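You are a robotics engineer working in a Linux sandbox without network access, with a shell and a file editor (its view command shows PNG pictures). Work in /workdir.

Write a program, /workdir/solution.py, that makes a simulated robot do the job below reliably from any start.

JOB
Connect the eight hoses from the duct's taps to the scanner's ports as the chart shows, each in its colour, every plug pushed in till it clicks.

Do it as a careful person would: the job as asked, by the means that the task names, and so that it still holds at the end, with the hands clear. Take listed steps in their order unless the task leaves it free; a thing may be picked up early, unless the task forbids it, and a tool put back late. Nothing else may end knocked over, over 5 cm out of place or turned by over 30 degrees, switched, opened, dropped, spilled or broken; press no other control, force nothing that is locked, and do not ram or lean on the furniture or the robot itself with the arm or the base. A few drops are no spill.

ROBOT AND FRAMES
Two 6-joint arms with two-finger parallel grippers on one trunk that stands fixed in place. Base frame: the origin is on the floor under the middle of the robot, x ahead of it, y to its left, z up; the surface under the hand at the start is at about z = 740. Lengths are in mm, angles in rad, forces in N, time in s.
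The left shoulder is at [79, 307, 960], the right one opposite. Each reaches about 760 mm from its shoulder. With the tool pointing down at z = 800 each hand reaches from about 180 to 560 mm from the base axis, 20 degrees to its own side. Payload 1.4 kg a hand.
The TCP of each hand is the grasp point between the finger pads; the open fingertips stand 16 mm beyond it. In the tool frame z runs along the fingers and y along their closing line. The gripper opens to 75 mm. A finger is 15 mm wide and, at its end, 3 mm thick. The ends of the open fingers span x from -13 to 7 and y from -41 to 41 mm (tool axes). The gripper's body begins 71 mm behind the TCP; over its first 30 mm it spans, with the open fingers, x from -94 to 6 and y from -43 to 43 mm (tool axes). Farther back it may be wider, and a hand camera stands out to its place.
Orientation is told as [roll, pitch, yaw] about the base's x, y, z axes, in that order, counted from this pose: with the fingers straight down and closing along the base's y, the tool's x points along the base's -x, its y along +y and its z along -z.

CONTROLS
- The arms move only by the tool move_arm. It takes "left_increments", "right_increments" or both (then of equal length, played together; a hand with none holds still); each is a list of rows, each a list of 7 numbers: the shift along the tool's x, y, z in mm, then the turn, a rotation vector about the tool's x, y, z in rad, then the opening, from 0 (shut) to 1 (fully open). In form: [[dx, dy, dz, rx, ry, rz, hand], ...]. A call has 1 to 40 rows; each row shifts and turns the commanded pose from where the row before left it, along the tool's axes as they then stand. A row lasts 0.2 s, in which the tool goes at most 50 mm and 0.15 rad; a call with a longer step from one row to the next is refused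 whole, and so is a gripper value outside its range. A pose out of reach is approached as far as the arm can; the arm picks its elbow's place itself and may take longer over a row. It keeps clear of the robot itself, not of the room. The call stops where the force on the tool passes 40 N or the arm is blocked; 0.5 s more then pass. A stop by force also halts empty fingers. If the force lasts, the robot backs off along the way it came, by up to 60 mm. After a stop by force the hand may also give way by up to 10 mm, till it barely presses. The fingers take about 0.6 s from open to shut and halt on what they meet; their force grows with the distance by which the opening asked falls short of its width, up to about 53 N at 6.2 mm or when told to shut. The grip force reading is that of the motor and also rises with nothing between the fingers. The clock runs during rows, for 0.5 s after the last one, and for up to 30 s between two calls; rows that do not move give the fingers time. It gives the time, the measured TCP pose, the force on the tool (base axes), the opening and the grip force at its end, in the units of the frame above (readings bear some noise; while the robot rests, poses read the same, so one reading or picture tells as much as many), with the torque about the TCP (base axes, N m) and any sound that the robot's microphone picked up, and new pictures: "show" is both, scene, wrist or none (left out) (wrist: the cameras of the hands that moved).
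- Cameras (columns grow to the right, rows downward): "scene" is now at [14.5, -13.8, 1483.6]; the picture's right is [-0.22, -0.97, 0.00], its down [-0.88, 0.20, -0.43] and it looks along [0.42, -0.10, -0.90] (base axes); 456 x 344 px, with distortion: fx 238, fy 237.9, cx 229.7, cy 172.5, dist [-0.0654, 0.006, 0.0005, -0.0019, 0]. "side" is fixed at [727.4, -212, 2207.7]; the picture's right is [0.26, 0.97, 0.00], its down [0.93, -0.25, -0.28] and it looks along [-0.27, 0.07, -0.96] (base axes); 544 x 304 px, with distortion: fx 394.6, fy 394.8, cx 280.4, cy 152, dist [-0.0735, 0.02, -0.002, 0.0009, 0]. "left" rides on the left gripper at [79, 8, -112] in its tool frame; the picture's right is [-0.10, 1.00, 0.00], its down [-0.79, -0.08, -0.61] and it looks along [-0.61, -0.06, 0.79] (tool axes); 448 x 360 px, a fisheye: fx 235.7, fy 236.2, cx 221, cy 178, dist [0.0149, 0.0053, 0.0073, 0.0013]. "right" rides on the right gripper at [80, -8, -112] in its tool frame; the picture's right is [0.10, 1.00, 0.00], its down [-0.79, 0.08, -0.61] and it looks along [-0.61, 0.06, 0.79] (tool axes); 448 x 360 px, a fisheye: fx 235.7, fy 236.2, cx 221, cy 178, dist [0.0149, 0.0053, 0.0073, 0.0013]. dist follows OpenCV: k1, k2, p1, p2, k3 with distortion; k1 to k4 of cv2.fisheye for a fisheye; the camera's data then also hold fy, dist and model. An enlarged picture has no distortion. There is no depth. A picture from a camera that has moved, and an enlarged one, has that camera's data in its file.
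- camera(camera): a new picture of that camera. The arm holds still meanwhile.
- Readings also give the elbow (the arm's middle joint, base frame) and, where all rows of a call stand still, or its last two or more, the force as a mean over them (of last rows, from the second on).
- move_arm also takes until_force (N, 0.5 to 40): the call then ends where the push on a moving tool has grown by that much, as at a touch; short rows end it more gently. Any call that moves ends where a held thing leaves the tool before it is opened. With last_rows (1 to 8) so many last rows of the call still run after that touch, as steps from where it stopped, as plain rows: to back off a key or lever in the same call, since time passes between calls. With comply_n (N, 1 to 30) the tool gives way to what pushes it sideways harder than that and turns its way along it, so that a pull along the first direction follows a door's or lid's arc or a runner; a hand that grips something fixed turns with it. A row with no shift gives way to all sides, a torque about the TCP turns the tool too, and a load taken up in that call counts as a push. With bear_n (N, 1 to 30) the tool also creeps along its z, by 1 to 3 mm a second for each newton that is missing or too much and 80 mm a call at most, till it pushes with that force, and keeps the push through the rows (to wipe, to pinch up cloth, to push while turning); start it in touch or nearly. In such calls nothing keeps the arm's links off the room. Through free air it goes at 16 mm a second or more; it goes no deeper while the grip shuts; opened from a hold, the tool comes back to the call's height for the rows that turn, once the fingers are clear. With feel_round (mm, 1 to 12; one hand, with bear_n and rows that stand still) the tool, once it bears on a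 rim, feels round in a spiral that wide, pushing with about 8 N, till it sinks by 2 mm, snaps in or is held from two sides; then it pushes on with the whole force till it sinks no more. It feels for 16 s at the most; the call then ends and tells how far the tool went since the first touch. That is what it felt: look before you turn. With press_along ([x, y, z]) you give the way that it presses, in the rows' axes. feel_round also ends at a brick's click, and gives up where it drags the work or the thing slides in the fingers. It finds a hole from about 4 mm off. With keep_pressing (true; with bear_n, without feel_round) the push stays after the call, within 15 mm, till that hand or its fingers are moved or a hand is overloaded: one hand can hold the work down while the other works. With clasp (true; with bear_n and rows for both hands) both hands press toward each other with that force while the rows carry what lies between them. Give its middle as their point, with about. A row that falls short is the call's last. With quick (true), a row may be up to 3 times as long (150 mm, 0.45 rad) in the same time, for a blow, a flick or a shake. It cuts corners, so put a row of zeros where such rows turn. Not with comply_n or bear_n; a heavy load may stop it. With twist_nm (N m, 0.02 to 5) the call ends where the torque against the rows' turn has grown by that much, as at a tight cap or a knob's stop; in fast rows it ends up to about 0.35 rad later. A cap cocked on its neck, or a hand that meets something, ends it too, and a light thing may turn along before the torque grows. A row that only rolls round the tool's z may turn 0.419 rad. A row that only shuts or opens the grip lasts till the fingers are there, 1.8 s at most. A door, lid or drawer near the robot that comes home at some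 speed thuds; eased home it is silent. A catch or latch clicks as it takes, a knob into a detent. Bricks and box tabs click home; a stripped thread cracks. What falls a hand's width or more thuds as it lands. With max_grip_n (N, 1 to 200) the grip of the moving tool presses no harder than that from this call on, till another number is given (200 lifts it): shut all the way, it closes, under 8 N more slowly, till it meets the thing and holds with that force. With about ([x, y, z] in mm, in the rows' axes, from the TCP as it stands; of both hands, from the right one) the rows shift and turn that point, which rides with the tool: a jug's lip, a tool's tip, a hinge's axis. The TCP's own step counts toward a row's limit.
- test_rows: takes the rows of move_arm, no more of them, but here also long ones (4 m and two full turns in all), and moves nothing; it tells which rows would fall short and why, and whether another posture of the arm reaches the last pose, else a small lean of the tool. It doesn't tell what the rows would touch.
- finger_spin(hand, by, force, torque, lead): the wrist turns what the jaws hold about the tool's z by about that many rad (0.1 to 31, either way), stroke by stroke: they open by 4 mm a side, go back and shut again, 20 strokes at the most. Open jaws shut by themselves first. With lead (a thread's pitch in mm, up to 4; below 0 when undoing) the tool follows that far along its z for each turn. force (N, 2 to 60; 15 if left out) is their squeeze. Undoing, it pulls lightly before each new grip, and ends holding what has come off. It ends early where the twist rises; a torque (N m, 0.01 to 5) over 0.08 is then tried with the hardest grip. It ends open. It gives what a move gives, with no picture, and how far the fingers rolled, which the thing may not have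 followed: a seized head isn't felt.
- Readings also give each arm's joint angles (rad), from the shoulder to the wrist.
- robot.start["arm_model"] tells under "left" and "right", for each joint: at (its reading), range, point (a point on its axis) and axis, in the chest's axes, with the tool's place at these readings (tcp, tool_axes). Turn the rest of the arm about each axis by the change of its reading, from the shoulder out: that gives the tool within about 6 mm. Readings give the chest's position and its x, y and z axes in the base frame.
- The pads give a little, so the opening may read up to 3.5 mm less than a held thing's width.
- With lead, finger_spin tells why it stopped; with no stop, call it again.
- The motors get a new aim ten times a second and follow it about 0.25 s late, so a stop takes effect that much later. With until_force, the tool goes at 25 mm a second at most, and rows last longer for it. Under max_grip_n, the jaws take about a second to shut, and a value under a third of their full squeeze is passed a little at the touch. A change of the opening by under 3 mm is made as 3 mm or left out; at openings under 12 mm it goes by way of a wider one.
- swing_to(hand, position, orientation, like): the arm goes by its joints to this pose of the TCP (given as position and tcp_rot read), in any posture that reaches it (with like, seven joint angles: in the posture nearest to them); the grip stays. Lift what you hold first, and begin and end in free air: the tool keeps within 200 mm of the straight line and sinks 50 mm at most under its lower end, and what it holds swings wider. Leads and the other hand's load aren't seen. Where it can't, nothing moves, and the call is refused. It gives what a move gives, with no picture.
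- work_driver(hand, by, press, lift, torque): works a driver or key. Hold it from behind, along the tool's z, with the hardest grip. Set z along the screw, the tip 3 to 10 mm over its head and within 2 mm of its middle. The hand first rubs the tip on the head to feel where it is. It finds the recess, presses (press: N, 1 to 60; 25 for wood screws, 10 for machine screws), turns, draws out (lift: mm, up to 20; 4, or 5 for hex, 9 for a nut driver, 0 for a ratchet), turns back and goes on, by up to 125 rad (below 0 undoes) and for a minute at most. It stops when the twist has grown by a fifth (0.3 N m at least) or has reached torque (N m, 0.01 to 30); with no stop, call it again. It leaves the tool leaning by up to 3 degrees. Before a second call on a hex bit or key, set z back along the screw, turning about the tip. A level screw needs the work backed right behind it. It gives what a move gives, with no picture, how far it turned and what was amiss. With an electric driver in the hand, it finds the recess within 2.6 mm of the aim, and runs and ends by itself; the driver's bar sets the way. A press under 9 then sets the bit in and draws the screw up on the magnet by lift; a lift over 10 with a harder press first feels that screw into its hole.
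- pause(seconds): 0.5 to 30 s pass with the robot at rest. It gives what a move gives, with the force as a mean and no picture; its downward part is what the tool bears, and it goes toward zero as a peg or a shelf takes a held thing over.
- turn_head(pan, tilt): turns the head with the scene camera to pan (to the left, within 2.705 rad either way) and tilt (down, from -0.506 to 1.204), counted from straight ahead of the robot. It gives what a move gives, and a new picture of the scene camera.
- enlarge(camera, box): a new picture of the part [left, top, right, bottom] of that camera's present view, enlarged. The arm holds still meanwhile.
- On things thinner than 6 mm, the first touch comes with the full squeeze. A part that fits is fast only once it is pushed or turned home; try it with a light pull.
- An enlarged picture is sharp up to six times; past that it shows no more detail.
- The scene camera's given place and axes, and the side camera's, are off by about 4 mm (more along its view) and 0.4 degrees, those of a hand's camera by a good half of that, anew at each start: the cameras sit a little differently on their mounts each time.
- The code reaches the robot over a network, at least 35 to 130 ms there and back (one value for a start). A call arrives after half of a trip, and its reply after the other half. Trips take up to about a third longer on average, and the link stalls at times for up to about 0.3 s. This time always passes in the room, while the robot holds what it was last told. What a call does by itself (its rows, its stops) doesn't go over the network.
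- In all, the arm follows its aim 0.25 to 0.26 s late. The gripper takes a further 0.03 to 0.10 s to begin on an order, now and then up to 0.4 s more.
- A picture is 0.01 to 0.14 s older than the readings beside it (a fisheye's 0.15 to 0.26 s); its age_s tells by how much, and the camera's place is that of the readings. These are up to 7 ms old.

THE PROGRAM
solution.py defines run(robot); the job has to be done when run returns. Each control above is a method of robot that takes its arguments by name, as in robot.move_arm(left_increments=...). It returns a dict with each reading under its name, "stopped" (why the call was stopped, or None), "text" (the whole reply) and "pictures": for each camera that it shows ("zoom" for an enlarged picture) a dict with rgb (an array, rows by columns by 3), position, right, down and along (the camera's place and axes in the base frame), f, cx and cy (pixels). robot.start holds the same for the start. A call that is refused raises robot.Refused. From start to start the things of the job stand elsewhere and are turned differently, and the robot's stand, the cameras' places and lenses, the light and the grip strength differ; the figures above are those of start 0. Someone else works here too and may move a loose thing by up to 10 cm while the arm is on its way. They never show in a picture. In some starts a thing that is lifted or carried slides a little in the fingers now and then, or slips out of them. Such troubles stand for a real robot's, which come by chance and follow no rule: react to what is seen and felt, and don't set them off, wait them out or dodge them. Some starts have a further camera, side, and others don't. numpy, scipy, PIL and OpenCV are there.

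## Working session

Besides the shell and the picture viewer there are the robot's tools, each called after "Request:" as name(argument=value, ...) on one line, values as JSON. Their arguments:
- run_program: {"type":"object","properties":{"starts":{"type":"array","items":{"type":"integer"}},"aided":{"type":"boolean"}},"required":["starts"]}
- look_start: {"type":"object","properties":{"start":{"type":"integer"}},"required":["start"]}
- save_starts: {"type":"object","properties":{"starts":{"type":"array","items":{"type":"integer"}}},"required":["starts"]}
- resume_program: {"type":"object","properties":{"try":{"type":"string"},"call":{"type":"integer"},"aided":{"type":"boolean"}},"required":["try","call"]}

Start 0 reads:
t: 0.0
left_position: [298.5, 408.4, 1002.4]
left_tcp_rot: [0.01, -0.002, 0.002]
left_force: [0.8, -1.0, 0.4]
left_torque: [-0.01, 0.01, -0.01]
left_grip_width: 75.0
left_grasp_force: 0.0
left_joint angles: [-0.361, 0.113, 0.0, 1.616, 1.407, 1.58, -0.36]
left_elbow: [107.0, 318.0, 1221.9]
right_position: [349.0, -283.7, 970.6]
right_tcp_rot: [0.007, -0.007, 0.002]
right_force: [0.2, -0.8, -0.1]
right_torque: [0.01, -0.01, 0.01]
right_grip_width: 75.0
right_grasp_force: 0.1
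right_joint angles: [0.047, 0.227, 0.0, 1.607, 1.299, 1.564, 0.045]
right_elbow: [139.1, -295.8, 1216.9]
chest position: [0.1, 0.0, 960.1]
chest axes: [[1.0, -0.0002, 0.0], [0.0002, 1.0, 0.0], [0.0, 0.0, 1.0]]
head pan, tilt: [-0.225, 1.122]
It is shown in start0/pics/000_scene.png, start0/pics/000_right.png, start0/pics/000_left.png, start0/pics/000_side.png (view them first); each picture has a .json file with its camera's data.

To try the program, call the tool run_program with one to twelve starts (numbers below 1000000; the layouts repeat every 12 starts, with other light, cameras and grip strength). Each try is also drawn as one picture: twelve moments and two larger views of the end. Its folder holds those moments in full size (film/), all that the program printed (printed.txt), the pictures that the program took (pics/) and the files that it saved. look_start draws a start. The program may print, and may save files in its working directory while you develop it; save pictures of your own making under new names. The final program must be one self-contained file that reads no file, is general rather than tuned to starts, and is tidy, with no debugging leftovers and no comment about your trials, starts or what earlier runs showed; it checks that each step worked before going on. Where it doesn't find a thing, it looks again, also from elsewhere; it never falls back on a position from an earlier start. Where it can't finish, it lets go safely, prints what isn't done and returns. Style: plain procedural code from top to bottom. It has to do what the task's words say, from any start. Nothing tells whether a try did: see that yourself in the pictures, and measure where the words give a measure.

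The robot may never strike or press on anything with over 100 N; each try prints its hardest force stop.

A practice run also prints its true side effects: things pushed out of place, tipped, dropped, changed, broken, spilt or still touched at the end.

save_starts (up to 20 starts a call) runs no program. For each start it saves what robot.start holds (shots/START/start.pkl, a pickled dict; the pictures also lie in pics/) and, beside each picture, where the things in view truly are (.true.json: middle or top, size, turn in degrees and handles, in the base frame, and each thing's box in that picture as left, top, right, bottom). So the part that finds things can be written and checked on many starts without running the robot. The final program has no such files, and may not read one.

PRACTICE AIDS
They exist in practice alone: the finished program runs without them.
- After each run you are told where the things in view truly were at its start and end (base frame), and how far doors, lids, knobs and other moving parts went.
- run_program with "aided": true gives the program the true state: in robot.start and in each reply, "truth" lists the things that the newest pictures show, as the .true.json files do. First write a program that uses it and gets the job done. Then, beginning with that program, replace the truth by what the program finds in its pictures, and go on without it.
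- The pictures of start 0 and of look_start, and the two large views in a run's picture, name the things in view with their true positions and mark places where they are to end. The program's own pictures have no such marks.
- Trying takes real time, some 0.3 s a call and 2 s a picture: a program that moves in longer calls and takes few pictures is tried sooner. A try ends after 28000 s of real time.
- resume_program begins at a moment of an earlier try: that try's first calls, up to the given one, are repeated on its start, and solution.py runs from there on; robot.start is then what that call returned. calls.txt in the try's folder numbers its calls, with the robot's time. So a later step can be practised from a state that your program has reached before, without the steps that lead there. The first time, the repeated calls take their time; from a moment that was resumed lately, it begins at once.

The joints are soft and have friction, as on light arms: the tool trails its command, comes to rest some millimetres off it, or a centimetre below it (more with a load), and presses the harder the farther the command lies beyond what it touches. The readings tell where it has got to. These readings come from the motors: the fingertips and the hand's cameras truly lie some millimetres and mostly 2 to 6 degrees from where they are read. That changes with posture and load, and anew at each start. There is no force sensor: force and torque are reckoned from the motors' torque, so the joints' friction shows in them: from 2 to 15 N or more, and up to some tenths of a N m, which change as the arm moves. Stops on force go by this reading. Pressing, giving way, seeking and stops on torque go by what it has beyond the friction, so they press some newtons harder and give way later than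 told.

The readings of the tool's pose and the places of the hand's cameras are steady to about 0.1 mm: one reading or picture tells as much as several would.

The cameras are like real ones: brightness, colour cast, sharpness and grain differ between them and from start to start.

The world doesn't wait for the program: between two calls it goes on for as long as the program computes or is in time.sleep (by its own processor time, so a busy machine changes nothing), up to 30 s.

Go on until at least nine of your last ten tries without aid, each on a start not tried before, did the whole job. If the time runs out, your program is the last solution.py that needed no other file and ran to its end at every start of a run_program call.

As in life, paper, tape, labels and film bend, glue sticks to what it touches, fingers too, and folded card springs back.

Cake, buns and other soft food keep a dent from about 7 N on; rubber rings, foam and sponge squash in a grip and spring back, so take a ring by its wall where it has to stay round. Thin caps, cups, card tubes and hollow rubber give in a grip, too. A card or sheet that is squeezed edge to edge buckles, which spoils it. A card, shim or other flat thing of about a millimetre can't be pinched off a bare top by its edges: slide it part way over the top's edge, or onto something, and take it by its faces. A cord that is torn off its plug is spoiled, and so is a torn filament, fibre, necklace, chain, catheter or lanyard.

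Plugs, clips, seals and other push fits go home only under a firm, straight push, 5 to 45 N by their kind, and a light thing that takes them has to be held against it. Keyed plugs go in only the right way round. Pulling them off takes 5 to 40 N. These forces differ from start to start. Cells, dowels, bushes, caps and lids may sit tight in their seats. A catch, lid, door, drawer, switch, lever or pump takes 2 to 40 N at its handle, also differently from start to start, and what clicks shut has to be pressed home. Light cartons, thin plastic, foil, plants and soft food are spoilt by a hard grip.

```bash
cd /workdir; ls -laR . | head -50; cat start0/pics/*.json; nproc; free -g; python3 -V
```

```text
.:
total 16
drwxr-xr-x  4 agent agent 4096 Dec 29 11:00 .
drwxr-xr-x 22 root  root  4096 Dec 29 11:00 ..
drwxr-xr-x  2 agent agent 4096 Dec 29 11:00 pics
drwxr-xr-x  3 agent agent 4096 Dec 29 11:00 start0

./pics:
total 8
drwxr-xr-x 2 agent agent 4096 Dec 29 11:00 .
drwxr-xr-x 4 agent agent 4096 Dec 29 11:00 ..

./start0:
total 12
drwxr-xr-x 3 agent agent 4096 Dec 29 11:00 .
drwxr-xr-x 4 agent agent 4096 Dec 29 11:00 ..
drwxr-xr-x 2 agent agent 4096 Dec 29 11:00 pics

./start0/pics:
total 1024
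drwxr-xr-x 2 agent agent   4096 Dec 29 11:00 .
drwxr-xr-x 3 agent agent   4096 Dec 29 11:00 ..
-rw-r--r-- 1 agent agent    272 Jan  1  1970 000_left.json
-rw-r--r-- 1 agent agent 235428 Jan  1  1970 000_left.png
-rw-r--r-- 1 agent agent    270 Jan  1  1970 000_right.json
-rw-r--r-- 1 agent agent 259678 Jan  1  1970 000_right.png
-rw-r--r-- 1 agent agent    274 Jan  1  1970 000_scene.json
-rw-r--r-- 1 agent agent 275838 Jan  1  1970 000_scene.png
-rw-r--r-- 1 agent agent    271 Jan  1  1970 000_side.json
-rw-r--r-- 1 agent agent 244821 Jan  1  1970 000_side.png
{"position": [218.6, 414.9, 1115.0], "right": [0.0944, 0.9955, 0.0105], "down": [0.7872, -0.0812, 0.6113], "along": [0.6093, -0.0494, -0.7914], "f": 235.7, "cx": 221.0, "cy": 178.0, "fy": 236.2, "dist": [0.0149, 0.0053, 0.0073, 0.0013], "model": "fisheye", "age_s": 0.184}{"position": [267.7, -292.8, 1081.7], "right": [-0.0996, 0.995, 0.0069], "down": [0.783, 0.0741, 0.6176], "along": [0.6141, 0.0669, -0.7865], "f": 235.7, "cx": 221.0, "cy": 178.0, "fy": 236.2, "dist": [0.0149, 0.0053, 0.0073, 0.0013], "model": "fisheye", "age_s": 0.193}{"position": [14.5, -13.8, 1483.6], "right": [-0.2227, -0.9749, 0.0], "down": [-0.8786, 0.2007, -0.4333], "along": [0.4224, -0.0965, -0.9013], "f": 238.0, "cx": 229.7, "cy": 172.5, "fy": 237.9, "dist": [-0.0654, 0.006, 0.0005, -0.0019, 0], "model": "radial", "age_s": 0.035}{"position": [727.4, -212.0, 2207.7], "right": [0.2562, 0.9666, 0.0], "down": [0.9272, -0.2458, -0.2826], "along": [-0.2731, 0.0724, -0.9592], "f": 394.6, "cx": 280.4, "cy": 152.0, "fy": 394.8, "dist": [-0.0735, 0.02, -0.002, 0.0009, 0], "model": "radial", "age_s": 0.04}2
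               total        used        free      shared  buff/cache   available
Mem:               3           0           3           0           0           3
Swap:              0           0           0
Python 3.13.15
```

View /workdir/start0/pics/000_scene.png

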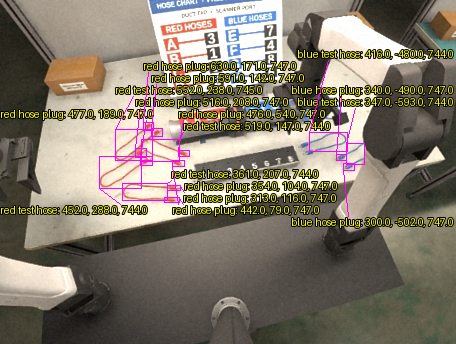

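View /workdir/start0/pics/000_right.png

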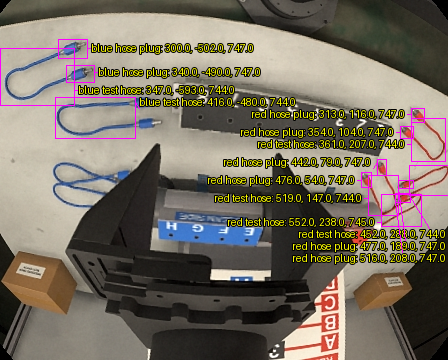

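View /workdir/start0/pics/000_left.png

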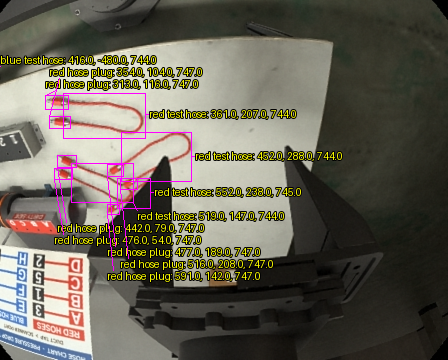

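View /workdir/start0/pics/000_side.png

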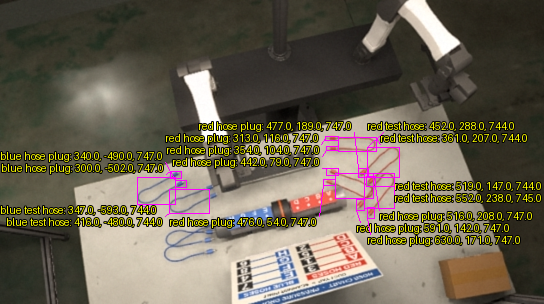

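Request:
save_starts(starts=[0,1,2,3,4,5,6,7,8,9,10,11])

```text
shots/0: start.pkl, pics/000_scene.true.json, pics/000_right.true.json, pics/000_left.true.json, pics/000_side.true.json
shots/1: start.pkl, pics/000_scene.true.json, pics/000_right.true.json, pics/000_left.true.json, pics/000_side.true.json
shots/2: start.pkl, pics/000_scene.true.json, pics/000_right.true.json, pics/000_left.true.json, pics/000_side.true.json
shots/3: start.pkl, pics/000_scene.true.json, pics/000_right.true.json, pics/000_left.true.json, pics/000_side.true.json
shots/4: start.pkl, pics/000_scene.true.json, pics/000_right.true.json, pics/000_left.true.json, pics/000_side.true.json
shots/5: start.pkl, pics/000_scene.true.json, pics/000_right.true.json, pics/000_left.true.json, pics/000_side.true.json
shots/6: start.pkl, pics/000_scene.true.json, pics/000_right.true.json, pics/000_left.true.json, pics/000_side.true.json
shots/7: start.pkl, pics/000_scene.true.json, pics/000_right.true.json, pics/000_left.true.json, pics/000_side.true.json
shots/8: start.pkl, pics/000_scene.true.json, pics/000_right.true.json, pics/000_left.true.json, pics/000_side.true.json
shots/9: start.pkl, pics/000_scene.true.json, pics/000_right.true.json, pics/000_left.true.json, pics/000_side.true.json
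shots/10: start.pkl, pics/000_scene.true.json, pics/000_right.true.json, pics/000_left.true.json, pics/000_side.true.json
shots/11: start.pkl, pics/000_scene.true.json, pics/000_right.true.json, pics/000_left.true.json, pics/000_side.true.json
```

```bash
cd /workdir; ls -R shots/0; for f in shots/0/pics/*.true.json; do echo $f; cat $f; echo; done; python3 -c "
import pickle
d=pickle.load(open('shots/0/start.pkl','rb'))
for k,v in d.items():
    if k=='pictures':
        for c,p in v.items(): print(c,{a:(b if a!='rgb' else b.shape) for a,b in p.items()})
    else: print(k,':',v)
"; pip list 2>/dev/null
```

```text
shots/0:
pics
start.pkl

shots/0/pics:
000_left.json
000_left.png
000_left.true.json
000_right.json
000_right.png
000_right.true.json
000_scene.json
000_scene.png
000_scene.true.json
000_side.json
000_side.png
000_side.true.json
shots/0/pics/000_left.true.json
{"time_s": 0.0, "things": [{"name": "red test hose", "centre": [361.0, 207.0, 744.0], "corners": [[395.0, 260.0, 742.0], [364.0, 271.0, 742.0], [319.0, 138.0, 747.0], [360.0, 127.0, 747.0]], "top_z": 747.0, "box": [63, 93, 145, 138]}, {"name": "red hose plug", "centre": [313.0, 116.0, 747.0], "size": [16.0, 14.0, 45.0], "yaw": 165.0, "tilt": 90, "foot_top_z": [740.0, 754.0], "box": [45, 95, 68, 109]}, {"name": "red hose plug", "centre": [354.0, 104.0, 747.0], "size": [16.0, 14.0, 45.0], "yaw": 164.0, "tilt": 90, "foot_top_z": [740.0, 754.0], "box": [49, 116, 70, 128]}, {"name": "red test hose", "centre": [519.0, 147.0, 744.0], "corners": [[571.0, 184.0, 742.0], [546.0, 206.0, 742.0], [456.0, 98.0, 747.0], [490.0, 73.0, 747.0]], "top_z": 747.0, "box": [71, 163, 133, 202]}, {"name": "red hose plug", "centre": [442.0, 79.0, 747.0], "size": [16.0, 14.0, 45.0], "yaw": 143.0, "tilt": 90, "foot_top_z": [740.0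, 754.0], "box": [57, 155, 76, 167]}, {"name": "red hose plug", "centre": [476.0, 54.0, 747.0], "size": [16.0, 14.0, 45.0], "yaw": 143.0, "tilt": 90, "foot_top_z": [740.0, 754.0], "box": [54, 168, 72, 179]}, {"name": "red test hose", "centre": [452.0, 288.0, 744.0], "corners": [[505.0, 229.0, 747.0], [441.0, 351.0, 743.0], [411.0, 339.0, 742.0], [467.0, 210.0, 747.0]], "top_z": 747.0, "box": [121, 132, 191, 181]}, {"name": "red hose plug", "centre": [477.0, 189.0, 747.0], "size": [16.0, 14.0, 45.0], "yaw": -153.0, "tilt": 90, "foot_top_z": [740.0, 754.0], "box": [107, 164, 123, 176]}, {"name": "red hose plug", "centre": [516.0, 208.0, 747.0], "size": [16.0, 14.0, 45.0], "yaw": -153.0, "tilt": 92, "foot_top_z": [740.0, 755.0], "box": [120, 178, 137, 189]}, {"name": "red test hose", "centre": [552.0, 238.0, 745.0], "corners": [[616.0, 190.0, 747.0], [531.0, 298.0, 743.0], [503.0, 280.0, 744.0], [579.0, 161.0, 749.0]], "top_z": 749.0, "box": [117, 178, 150, 208]}, {"name": "red hose plug", "centre": [591.0, 142.0, 747.0], "size": [16.0, 14.0, 45.0], "yaw": -147.0, "tilt": 87, "foot_top_z": [739.0, 756.0], "box": [107, 204, 119, 214]}, {"name": "red hose plug", "centre": [630.0, 171.0, 747.0], "size": [16.0, 14.0, 45.0], "yaw": -143.0, "tilt": 90, "foot_top_z": [740.0, 754.0]}, {"name": "blue test hose", "centre": [347.0, -593.0, 744.0], "corners": [[374.0, -649.0, 742.0], [347.0, -513.0, 747.0], [306.0, -524.0, 747.0], [344.0, -657.0, 742.0]], "top_z": 747.0}, {"name": "blue hose plug", "centre": [300.0, -502.0, 747.0], "size": [16.0, 14.0, 45.0], "yaw": 16.0, "tilt": 90, "foot_top_z": [740.0, 754.0]}, {"name": "blue hose plug", "centre": [340.0, -490.0, 747.0], "size": [16.0, 14.0, 45.0], "yaw": 16.0, "tilt": 90, "foot_top_z": [740.0, 754.0]}, {"name": "blue test hose", "centre":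 [416.0, -480.0, 744.0], "corners": [[437.0, -538.0, 742.0], [422.0, -400.0, 747.0], [386.0, -407.0, 747.0], [407.0, -544.0, 742.0]], "top_z": 747.0, "box": [-59, 159, -48, 177]}]}
shots/0/pics/000_right.true.json
{"time_s": 0.0, "things": [{"name": "red test hose", "centre": [361.0, 207.0, 744.0], "corners": [[395.0, 260.0, 742.0], [364.0, 271.0, 742.0], [319.0, 138.0, 747.0], [360.0, 127.0, 747.0]], "top_z": 747.0, "box": [411, 118, 445, 161]}, {"name": "red hose plug", "centre": [313.0, 116.0, 747.0], "size": [16.0, 14.0, 45.0], "yaw": 165.0, "tilt": 90, "foot_top_z": [740.0, 754.0], "box": [411, 108, 424, 122]}, {"name": "red hose plug", "centre": [354.0, 104.0, 747.0], "size": [16.0, 14.0, 45.0], "yaw": 164.0, "tilt": 90, "foot_top_z": [740.0, 754.0], "box": [400, 126, 413, 138]}, {"name": "red test hose", "centre": [519.0, 147.0, 744.0], "corners": [[571.0, 184.0, 742.0], [546.0, 206.0, 742.0], [456.0, 98.0, 747.0], [490.0, 73.0, 747.0]], "top_z": 747.0, "box": [368, 175, 398, 215]}, {"name": "red hose plug", "centre": [442.0, 79.0, 747.0], "size": [16.0, 14.0, 45.0], "yaw": 143.0, "tilt": 90, "foot_top_z": [740.0, 754.0], "box": [377, 159, 386, 175]}, {"name": "red hose plug", "centre": [476.0, 54.0, 747.0], "size": [16.0, 14.0, 45.0], "yaw": 143.0, "tilt": 90, "foot_top_z": [740.0, 754.0], "box": [361, 172, 371, 187]}, {"name": "red test hose", "centre": [452.0, 288.0, 744.0], "corners": [[505.0, 229.0, 747.0], [441.0, 351.0, 743.0], [411.0, 339.0, 742.0], [467.0, 210.0, 747.0]], "top_z": 747.0, "box": [409, 165, 449, 195]}, {"name": "red hose plug", "centre": [477.0, 189.0, 747.0], "size": [16.0, 14.0, 45.0], "yaw": -153.0, "tilt": 90, "foot_top_z": [740.0, 754.0], "box": [398, 180, 413, 188]}, {"name": "red hose plug", "centre": [516.0, 208.0, 747.0], "size": [16.0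, 14.0, 45.0], "yaw": -153.0, "tilt": 92, "foot_top_z": [740.0, 755.0], "box": [395, 193, 410, 202]}, {"name": "red test hose", "centre": [552.0, 238.0, 745.0], "corners": [[616.0, 190.0, 747.0], [531.0, 298.0, 743.0], [503.0, 280.0, 744.0], [579.0, 161.0, 749.0]], "top_z": 749.0, "box": [381, 194, 421, 226]}, {"name": "red hose plug", "centre": [591.0, 142.0, 747.0], "size": [16.0, 14.0, 45.0], "yaw": -147.0, "tilt": 87, "foot_top_z": [739.0, 756.0]}, {"name": "red hose plug", "centre": [630.0, 171.0, 747.0], "size": [16.0, 14.0, 45.0], "yaw": -143.0, "tilt": 90, "foot_top_z": [740.0, 754.0]}, {"name": "blue test hose", "centre": [347.0, -593.0, 744.0], "corners": [[374.0, -649.0, 742.0], [347.0, -513.0, 747.0], [306.0, -524.0, 747.0], [344.0, -657.0, 742.0]], "top_z": 747.0, "box": [0, 48, 74, 105]}, {"name": "blue hose plug", "centre": [300.0, -502.0, 747.0], "size": [16.0, 14.0, 45.0], "yaw": 16.0, "tilt": 90, "foot_top_z": [740.0, 754.0], "box": [58, 39, 87, 58]}, {"name": "blue hose plug", "centre": [340.0, -490.0, 747.0], "size": [16.0, 14.0, 45.0], "yaw": 16.0, "tilt": 90, "foot_top_z": [740.0, 754.0], "box": [66, 65, 94, 82]}, {"name": "blue test hose", "centre": [416.0, -480.0, 744.0], "corners": [[437.0, -538.0, 742.0], [422.0, -400.0, 747.0], [386.0, -407.0, 747.0], [407.0, -544.0, 742.0]], "top_z": 747.0, "box": [55, 97, 135, 138]}]}
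shots/0/pics/000_scene.true.json
{"time_s": 0.0, "things": [{"name": "red test hose", "centre": [361.0, 207.0, 744.0], "corners": [[395.0, 260.0, 742.0], [364.0, 271.0, 742.0], [319.0, 138.0, 747.0], [360.0, 127.0, 747.0]], "top_z": 747.0, "box": [122, 183, 167, 200]}, {"name": "red hose plug", "centre": [313.0, 116.0, 747.0], "size": [16.0, 14.0, 45.0], "yaw": 165.0, "tilt": 90, "foot_top_z": [740.0, 754.0], "box": [164, 197, 179, 202]}, {"name": "red hose plug", "centre": [354.0, 104.0, 747.0], "size": [16.0, 14.0, 45.0], "yaw": 164.0, "tilt": 90, "foot_top_z": [740.0, 754.0], "box": [167, 185, 180, 190]}, {"name": "red test hose", "centre": [519.0, 147.0, 744.0], "corners": [[571.0, 184.0, 742.0], [546.0, 206.0, 742.0], [456.0, 98.0, 747.0], [490.0, 73.0, 747.0]], "top_z": 747.0, "box": [141, 139, 179, 161]}, {"name": "red hose plug", "centre": [442.0, 79.0, 747.0], "size": [16.0, 14.0, 45.0], "yaw": 143.0, "tilt": 90, "foot_top_z": [740.0, 754.0], "box": [172, 160, 184, 166]}, {"name": "red hose plug", "centre": [476.0, 54.0, 747.0], "size": [16.0, 14.0, 45.0], "yaw": 143.0, "tilt": 90, "foot_top_z": [740.0, 754.0], "box": [178, 150, 189, 156]}, {"name": "red test hose", "centre": [452.0, 288.0, 744.0], "corners": [[505.0, 229.0, 747.0], [441.0, 351.0, 743.0], [411.0, 339.0, 742.0], [467.0, 210.0, 747.0]], "top_z": 747.0, "box": [99, 156, 141, 188]}, {"name": "red hose plug", "centre": [477.0, 189.0, 747.0], "size": [16.0, 14.0, 45.0], "yaw": -153.0, "tilt": 90, "foot_top_z": [740.0, 754.0], "box": [140, 156, 152, 165]}, {"name": "red hose plug", "centre": [516.0, 208.0, 747.0], "size": [16.0, 14.0, 45.0], "yaw": -153.0, "tilt": 92, "foot_top_z": [740.0, 755.0], "box": [135, 148, 146, 157]}, {"name": "red test hose", "centre": [552.0, 238.0, 745.0], "corners": [[616.0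, 190.0, 747.0], [531.0, 298.0, 743.0], [503.0, 280.0, 744.0], [579.0, 161.0, 749.0]], "top_z": 749.0, "box": [115, 129, 152, 160]}, {"name": "red hose plug", "centre": [591.0, 142.0, 747.0], "size": [16.0, 14.0, 45.0], "yaw": -147.0, "tilt": 87, "foot_top_z": [739.0, 756.0], "box": [151, 128, 162, 136]}, {"name": "red hose plug", "centre": [630.0, 171.0, 747.0], "size": [16.0, 14.0, 45.0], "yaw": -143.0, "tilt": 90, "foot_top_z": [740.0, 754.0], "box": [143, 122, 153, 130]}, {"name": "blue test hose", "centre": [347.0, -593.0, 744.0], "corners": [[374.0, -649.0, 742.0], [347.0, -513.0, 747.0], [306.0, -524.0, 747.0], [344.0, -657.0, 742.0]], "top_z": 747.0, "box": [346, 143, 364, 164]}, {"name": "blue hose plug", "centre": [300.0, -502.0, 747.0], "size": [16.0, 14.0, 45.0], "yaw": 16.0, "tilt": 90, "foot_top_z": [740.0, 754.0], "box": [343, 163, 354, 170]}, {"name": "blue hose plug", "centre": [340.0, -490.0, 747.0], "size": [16.0, 14.0, 45.0], "yaw": 16.0, "tilt": 90, "foot_top_z": [740.0, 754.0], "box": [336, 154, 346, 160]}, {"name": "blue test hose", "centre": [416.0, -480.0, 744.0], "corners": [[437.0, -538.0, 742.0], [422.0, -400.0, 747.0], [386.0, -407.0, 747.0], [407.0, -544.0, 742.0]], "top_z": 747.0, "box": [309, 132, 347, 151]}]}
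shots/0/pics/000_side.true.json
{"time_s": 0.0, "things": [{"name": "red test hose", "centre": [361.0, 207.0, 744.0], "corners": [[395.0, 260.0, 742.0], [364.0, 271.0, 742.0], [319.0, 138.0, 747.0], [360.0, 127.0, 747.0]], "top_z": 747.0, "box": [338, 137, 376, 151]}, {"name": "red hose plug", "centre": [313.0, 116.0, 747.0], "size": [16.0, 14.0, 45.0], "yaw": 165.0, "tilt": 90, "foot_top_z": [740.0, 754.0], "box": [325, 136, 338, 140]}, {"name": "red hose plug", "centre": [354.0, 104.0, 747.0], "size": [16.0, 14.0, 45.0], "yaw": 164.0, "tilt": 90, "foot_top_z": [740.0, 754.0], "box": [326, 146, 338, 150]}, {"name": "red test hose", "centre": [519.0, 147.0, 744.0], "corners": [[571.0, 184.0, 742.0], [546.0, 206.0, 742.0], [456.0, 98.0, 747.0], [490.0, 73.0, 747.0]], "top_z": 747.0, "box": [335, 173, 373, 198]}, {"name": "red hose plug", "centre": [442.0, 79.0, 747.0], "size": [16.0, 14.0, 45.0], "yaw": 143.0, "tilt": 90, "foot_top_z": [740.0, 754.0], "box": [326, 168, 338, 175]}, {"name": "red hose plug", "centre": [476.0, 54.0, 747.0], "size": [16.0, 14.0, 45.0], "yaw": 143.0, "tilt": 90, "foot_top_z": [740.0, 754.0], "box": [323, 179, 335, 185]}, {"name": "red test hose", "centre": [452.0, 288.0, 744.0], "corners": [[505.0, 229.0, 747.0], [441.0, 351.0, 743.0], [411.0, 339.0, 742.0], [467.0, 210.0, 747.0]], "top_z": 747.0, "box": [367, 147, 399, 177]}, {"name": "red hose plug", "centre": [477.0, 189.0, 747.0], "size": [16.0, 14.0, 45.0], "yaw": -153.0, "tilt": 90, "foot_top_z": [740.0, 754.0], "box": [358, 168, 368, 177]}, {"name": "red hose plug", "centre": [516.0, 208.0, 747.0], "size": [16.0, 14.0, 45.0], "yaw": -153.0, "tilt": 92, "foot_top_z": [740.0, 755.0], "box": [366, 176, 375, 186]}, {"name": "red test hose", "centre": [552.0, 238.0, 745.0], "corners": [[616.0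, 190.0, 747.0], [531.0, 298.0, 743.0], [503.0, 280.0, 744.0], [579.0, 161.0, 749.0]], "top_z": 749.0, "box": [364, 173, 394, 208]}, {"name": "red hose plug", "centre": [591.0, 142.0, 747.0], "size": [16.0, 14.0, 45.0], "yaw": -147.0, "tilt": 87, "foot_top_z": [739.0, 756.0], "box": [356, 199, 364, 210]}, {"name": "red hose plug", "centre": [630.0, 171.0, 747.0], "size": [16.0, 14.0, 45.0], "yaw": -143.0, "tilt": 90, "foot_top_z": [740.0, 754.0], "box": [367, 207, 374, 218]}, {"name": "blue test hose", "centre": [347.0, -593.0, 744.0], "corners": [[374.0, -649.0, 742.0], [347.0, -513.0, 747.0], [306.0, -524.0, 747.0], [344.0, -657.0, 742.0]], "top_z": 747.0, "box": [137, 177, 175, 204]}, {"name": "blue hose plug", "centre": [300.0, -502.0, 747.0], "size": [16.0, 14.0, 45.0], "yaw": 16.0, "tilt": 90, "foot_top_z": [740.0, 754.0], "box": [170, 171, 181, 178]}, {"name": "blue hose plug", "centre": [340.0, -490.0, 747.0], "size": [16.0, 14.0, 45.0], "yaw": 16.0, "tilt": 90, "foot_top_z": [740.0, 754.0], "box": [175, 180, 186, 187]}, {"name": "blue test hose", "centre": [416.0, -480.0, 744.0], "corners": [[437.0, -538.0, 742.0], [422.0, -400.0, 747.0], [386.0, -407.0, 747.0], [407.0, -544.0, 742.0]], "top_z": 747.0, "box": [169, 189, 209, 213]}]}
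stopped : None
text : t: 0.0
left_position: [298.5, 408.4, 1002.4]
left_tcp_rot: [0.01, -0.002, 0.002]
left_force: [0.8, -1.0, 0.4]
left_torque: [-0.01, 0.01, -0.01]
left_grip_width: 75.0
left_grasp_force: 0.0
left_joint angles: [-0.361, 0.113, 0.0, 1.616, 1.407, 1.58, -0.36]
left_elbow: [107.0, 318.0, 1221.9]
right_position: [349.0, -283.7, 970.6]
right_tcp_rot: [0.007, -0.007, 0.002]
right_force: [0.2, -0.8, -0.1]
right_torque: [0.01, -0.01, 0.01]
right_grip_width: 75.0
right_grasp_force: 0.1
right_joint angles: [0.047, 0.227, 0.0, 1.607, 1.299, 1.564, 0.045]
right_elbow: [139.1, -295.8, 1216.9]
chest position: [0.1, 0.0, 960.1]
chest axes: [[1.0, -0.0002, 0.0], [0.0002, 1.0, 0.0], [0.0, 0.0, 1.0]]
head pan, tilt: [-0.225, 1.122]
t : 0.0
left_position : [298.5, 408.4, 1002.4]
left_tcp_rot : [0.01, -0.002, 0.002]
left_force : [0.8, -1.0, 0.4]
left_torque : [-0.01, 0.01, -0.01]
left_grip_width : 75.0
left_grasp_force : 0.0
left_joint angles : [-0.361, 0.113, 0.0, 1.616, 1.407, 1.58, -0.36]
left_elbow : [107.0, 318.0, 1221.9]
right_position : [349.0, -283.7, 970.6]
right_tcp_rot : [0.007, -0.007, 0.002]
right_force : [0.2, -0.8, -0.1]
right_torque : [0.01, -0.01, 0.01]
right_grip_width : 75.0
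right_grasp_force : 0.1
right_joint angles : [0.047, 0.227, 0.0, 1.607, 1.299, 1.564, 0.045]
right_elbow : [139.1, -295.8, 1216.9]
chest position : [0.1, 0.0, 960.1]
chest axes : [[1.0, -0.0002, 0.0], [0.0002, 1.0, 0.0], [0.0, 0.0, 1.0]]
head pan, tilt : [-0.225, 1.122]
scene {'position': array([  14.5,  -13.8, 1483.6]), 'right': array([-0.2227, -0.9749,  0.    ]), 'down': array([-0.8786,  0.2007, -0.4333]), 'along': array([ 0.4224, -0.0965, -0.9013]), 'f': 238.0, 'cx': 229.7, 'cy': 172.5, 'fy': 237.9, 'dist': array([-0.0654,  0.006 ,  0.0005, -0.0019,  0.    ]), 'model': 'radial', 'age_s': 0.035, 'rgb': (344, 456, 3)}
right {'position': array([ 267.7, -292.8, 1081.7]), 'right': array([-0.0996,  0.995 ,  0.0069]), 'down': array([0.783 , 0.0741, 0.6176]), 'along': array([ 0.6141,  0.0669, -0.7865]), 'f': 235.7, 'cx': 221.0, 'cy': 178.0, 'fy': 236.2, 'dist': array([0.0149, 0.0053, 0.0073, 0.0013]), 'model': 'fisheye', 'age_s': 0.193, 'rgb': (360, 448, 3)}
left {'position': array([ 218.6,  414.9, 1115. ]), 'right': array([0.0944, 0.9955, 0.0105]), 'down': array([ 0.7872, -0.0812,  0.6113]), 'along': array([ 0.6093, -0.0494, -0.7914]), 'f': 235.7, 'cx': 221.0, 'cy': 178.0, 'fy': 236.2, 'dist': array([0.0149, 0.0053, 0.0073, 0.0013]), 'model': 'fisheye', 'age_s': 0.184, 'rgb': (360, 448, 3)}
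side {'position': array([ 727.4, -212. , 2207.7]), 'right': array([0.2562, 0.9666, 0.    ]), 'down': array([ 0.9272, -0.2458, -0.2826]), 'along': array([-0.2731,  0.0724, -0.9592]), 'f': 394.6, 'cx': 280.4, 'cy': 152.0, 'fy': 394.8, 'dist': array([-0.0735,  0.02  , -0.002 ,  0.0009,  0.    ]), 'model': 'radial', 'age_s': 0.04, 'rgb': (304, 544, 3)}
arm_model : {'left': {'at': [-0.36198, 0.1131, 0.0, 1.616, 1.40761, 1.57935, -0.35954], 'range': [[-2.58309, 3.01942], [-1.53589, 2.05949], [0.0, 0.0], [0.03491, 3.05433], [-1.53589, 1.53589], [0.03491, 3.10669], [-2.05949, 2.05949]], 'point': [[60.0, 300.0, -40.9], [78.7, 307.1, 0.0], [78.7, 307.1, 0.0], [106.6, 317.6, 262.3], [341.7, 406.6, 282.9], [379.0, 420.8, 209.1], [342.1, 407.1, 173.6]], 'axis': [[0.0, 0.0, -1.0], [-0.3541, 0.9352, 0.0], [0.0, 0.0, 0.0], [-0.3541, 0.9352, 0.0], [-0.3541, 0.9352, 0.0], [0.9352, 0.3541, 0.0048], [-0.0015, -0.0096, 1.0]], 'slides': [False, False, False, False, False, False, False], 'tcp': [298.3, 408.3, 42.5], 'tool_axes': [[-1.0, -0.0024, -0.0016], [-0.0024, 1.0, 0.0096], [0.0015, 0.0096, -1.0]]}, 'right': {'at': [0.04643, 0.22637, 0.0, 1.60815, 1.29922, 1.56434, 0.0452], 'range': [[-2.58309, 3.01942], [-1.53589, 2.05949], [0.0, 0.0], [0.03491, 3.05433], [-1.53589, 1.53589], [0.03491, 3.10669], [-2.05949, 2.05949]], 'point': [[60.0, -300.0, -40.9], [80.0, -299.0, 0.0], [80.0, -299.0, 0.0], [139.1, -296.3, 257.3], [391.0, -284.6, 251.3], [431.1, -282.7, 177.7], [391.9, -284.3, 142.1]], 'axis': [[0.0, 0.0, 1.0], [-0.0464, 0.9989, 0.0], [0.0, 0.0, 0.0], [-0.0464, 0.9989, 0.0], [-0.0464, 0.9989, 0.0], [-0.9989, -0.0464, -0.008], [0.0077, 0.0068, -0.9999]], 'slides': [False, False, False, False, False, False, False], 'tcp': [348.9, -283.5, 10.7], 'tool_axes': [[-1.0, -0.0013, -0.0077], [-0.0014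, 1.0, 0.0068], [0.0077, 0.0068, -0.9999]]}}
```

```bash
cd /workdir; mkdir -p tmp; cat > montage.py <<'E'
import sys, cv2, numpy as np
def montage(files, out, cols=3, scale=1.0, label=True):
    ims=[cv2.imread(f) if isinstance(f,str) else f for f in files]
    names=[f if isinstance(f,str) else '' for f in files]
    keep=[i for i,m in enumerate(ims) if m is not None]
    ims=[ims[i] for i in keep]; names=[names[i] for i in keep]
    ims=[cv2.resize(m,None,fx=scale,fy=scale,interpolation=cv2.INTER_CUBIC if scale>1 else cv2.INTER_AREA) for m in ims]
    h=max(m.shape[0] for m in ims); w=max(m.shape[1] for m in ims)
    rows=(len(ims)+cols-1)//cols
    M=np.zeros((rows*h,cols*w,3),np.uint8)
    for i,m in enumerate(ims):
        m=m.copy()
        if label and names[i]:
            cv2.putText(m,'/'.join(names[i].split('/')[-3:]).replace('/pics/',' ').replace('.png',''),(3,12),cv2.FONT_HERSHEY_SIMPLEX,0.4,(0,255,255),1)
        M[(i//cols)*h:(i//cols)*h+m.shape[0],(i%cols)*w:(i%cols)*w+m.shape[1]]=m
    cv2.imwrite(out,M)
if __name__=='__main__':
    montage(sys.argv[4:],sys.argv[1],int(sys.argv[2]),float(sys.argv[3]))
E
python3 montage.py tmp/m.png 4 1 $(for i in 0 1 2 3 4 5 6 7 8 9 10 11; do echo shots/$i/pics/000_scene.png; done)
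python3 montage.py tmp/m2.png 2 2 shots/0/pics/*.png; python3 -c "import numpy,scipy,cv2,PIL;print(numpy.__version__,scipy.__version__,cv2.__version__,PIL.__version__)"; python3 -c "import matplotlib" ; python3 -c "import torch"; python3 -c "import sklearn"
```

```text
2.3.5 1.16.1 4.12.0 12.3.0Traceback (most recent call last):
  File "<string>", line 1, in <module>
    import matplotlib
ModuleNotFoundError: No module named 'matplotlib'
Traceback (most recent call last):
  File "<string>", line 1, in <module>
    import torch
ModuleNotFoundError: No module named 'torch'
Traceback (most recent call last):
  File "<string>", line 1, in <module>
    import sklearn
ModuleNotFoundError: No module named 'sklearn'
```

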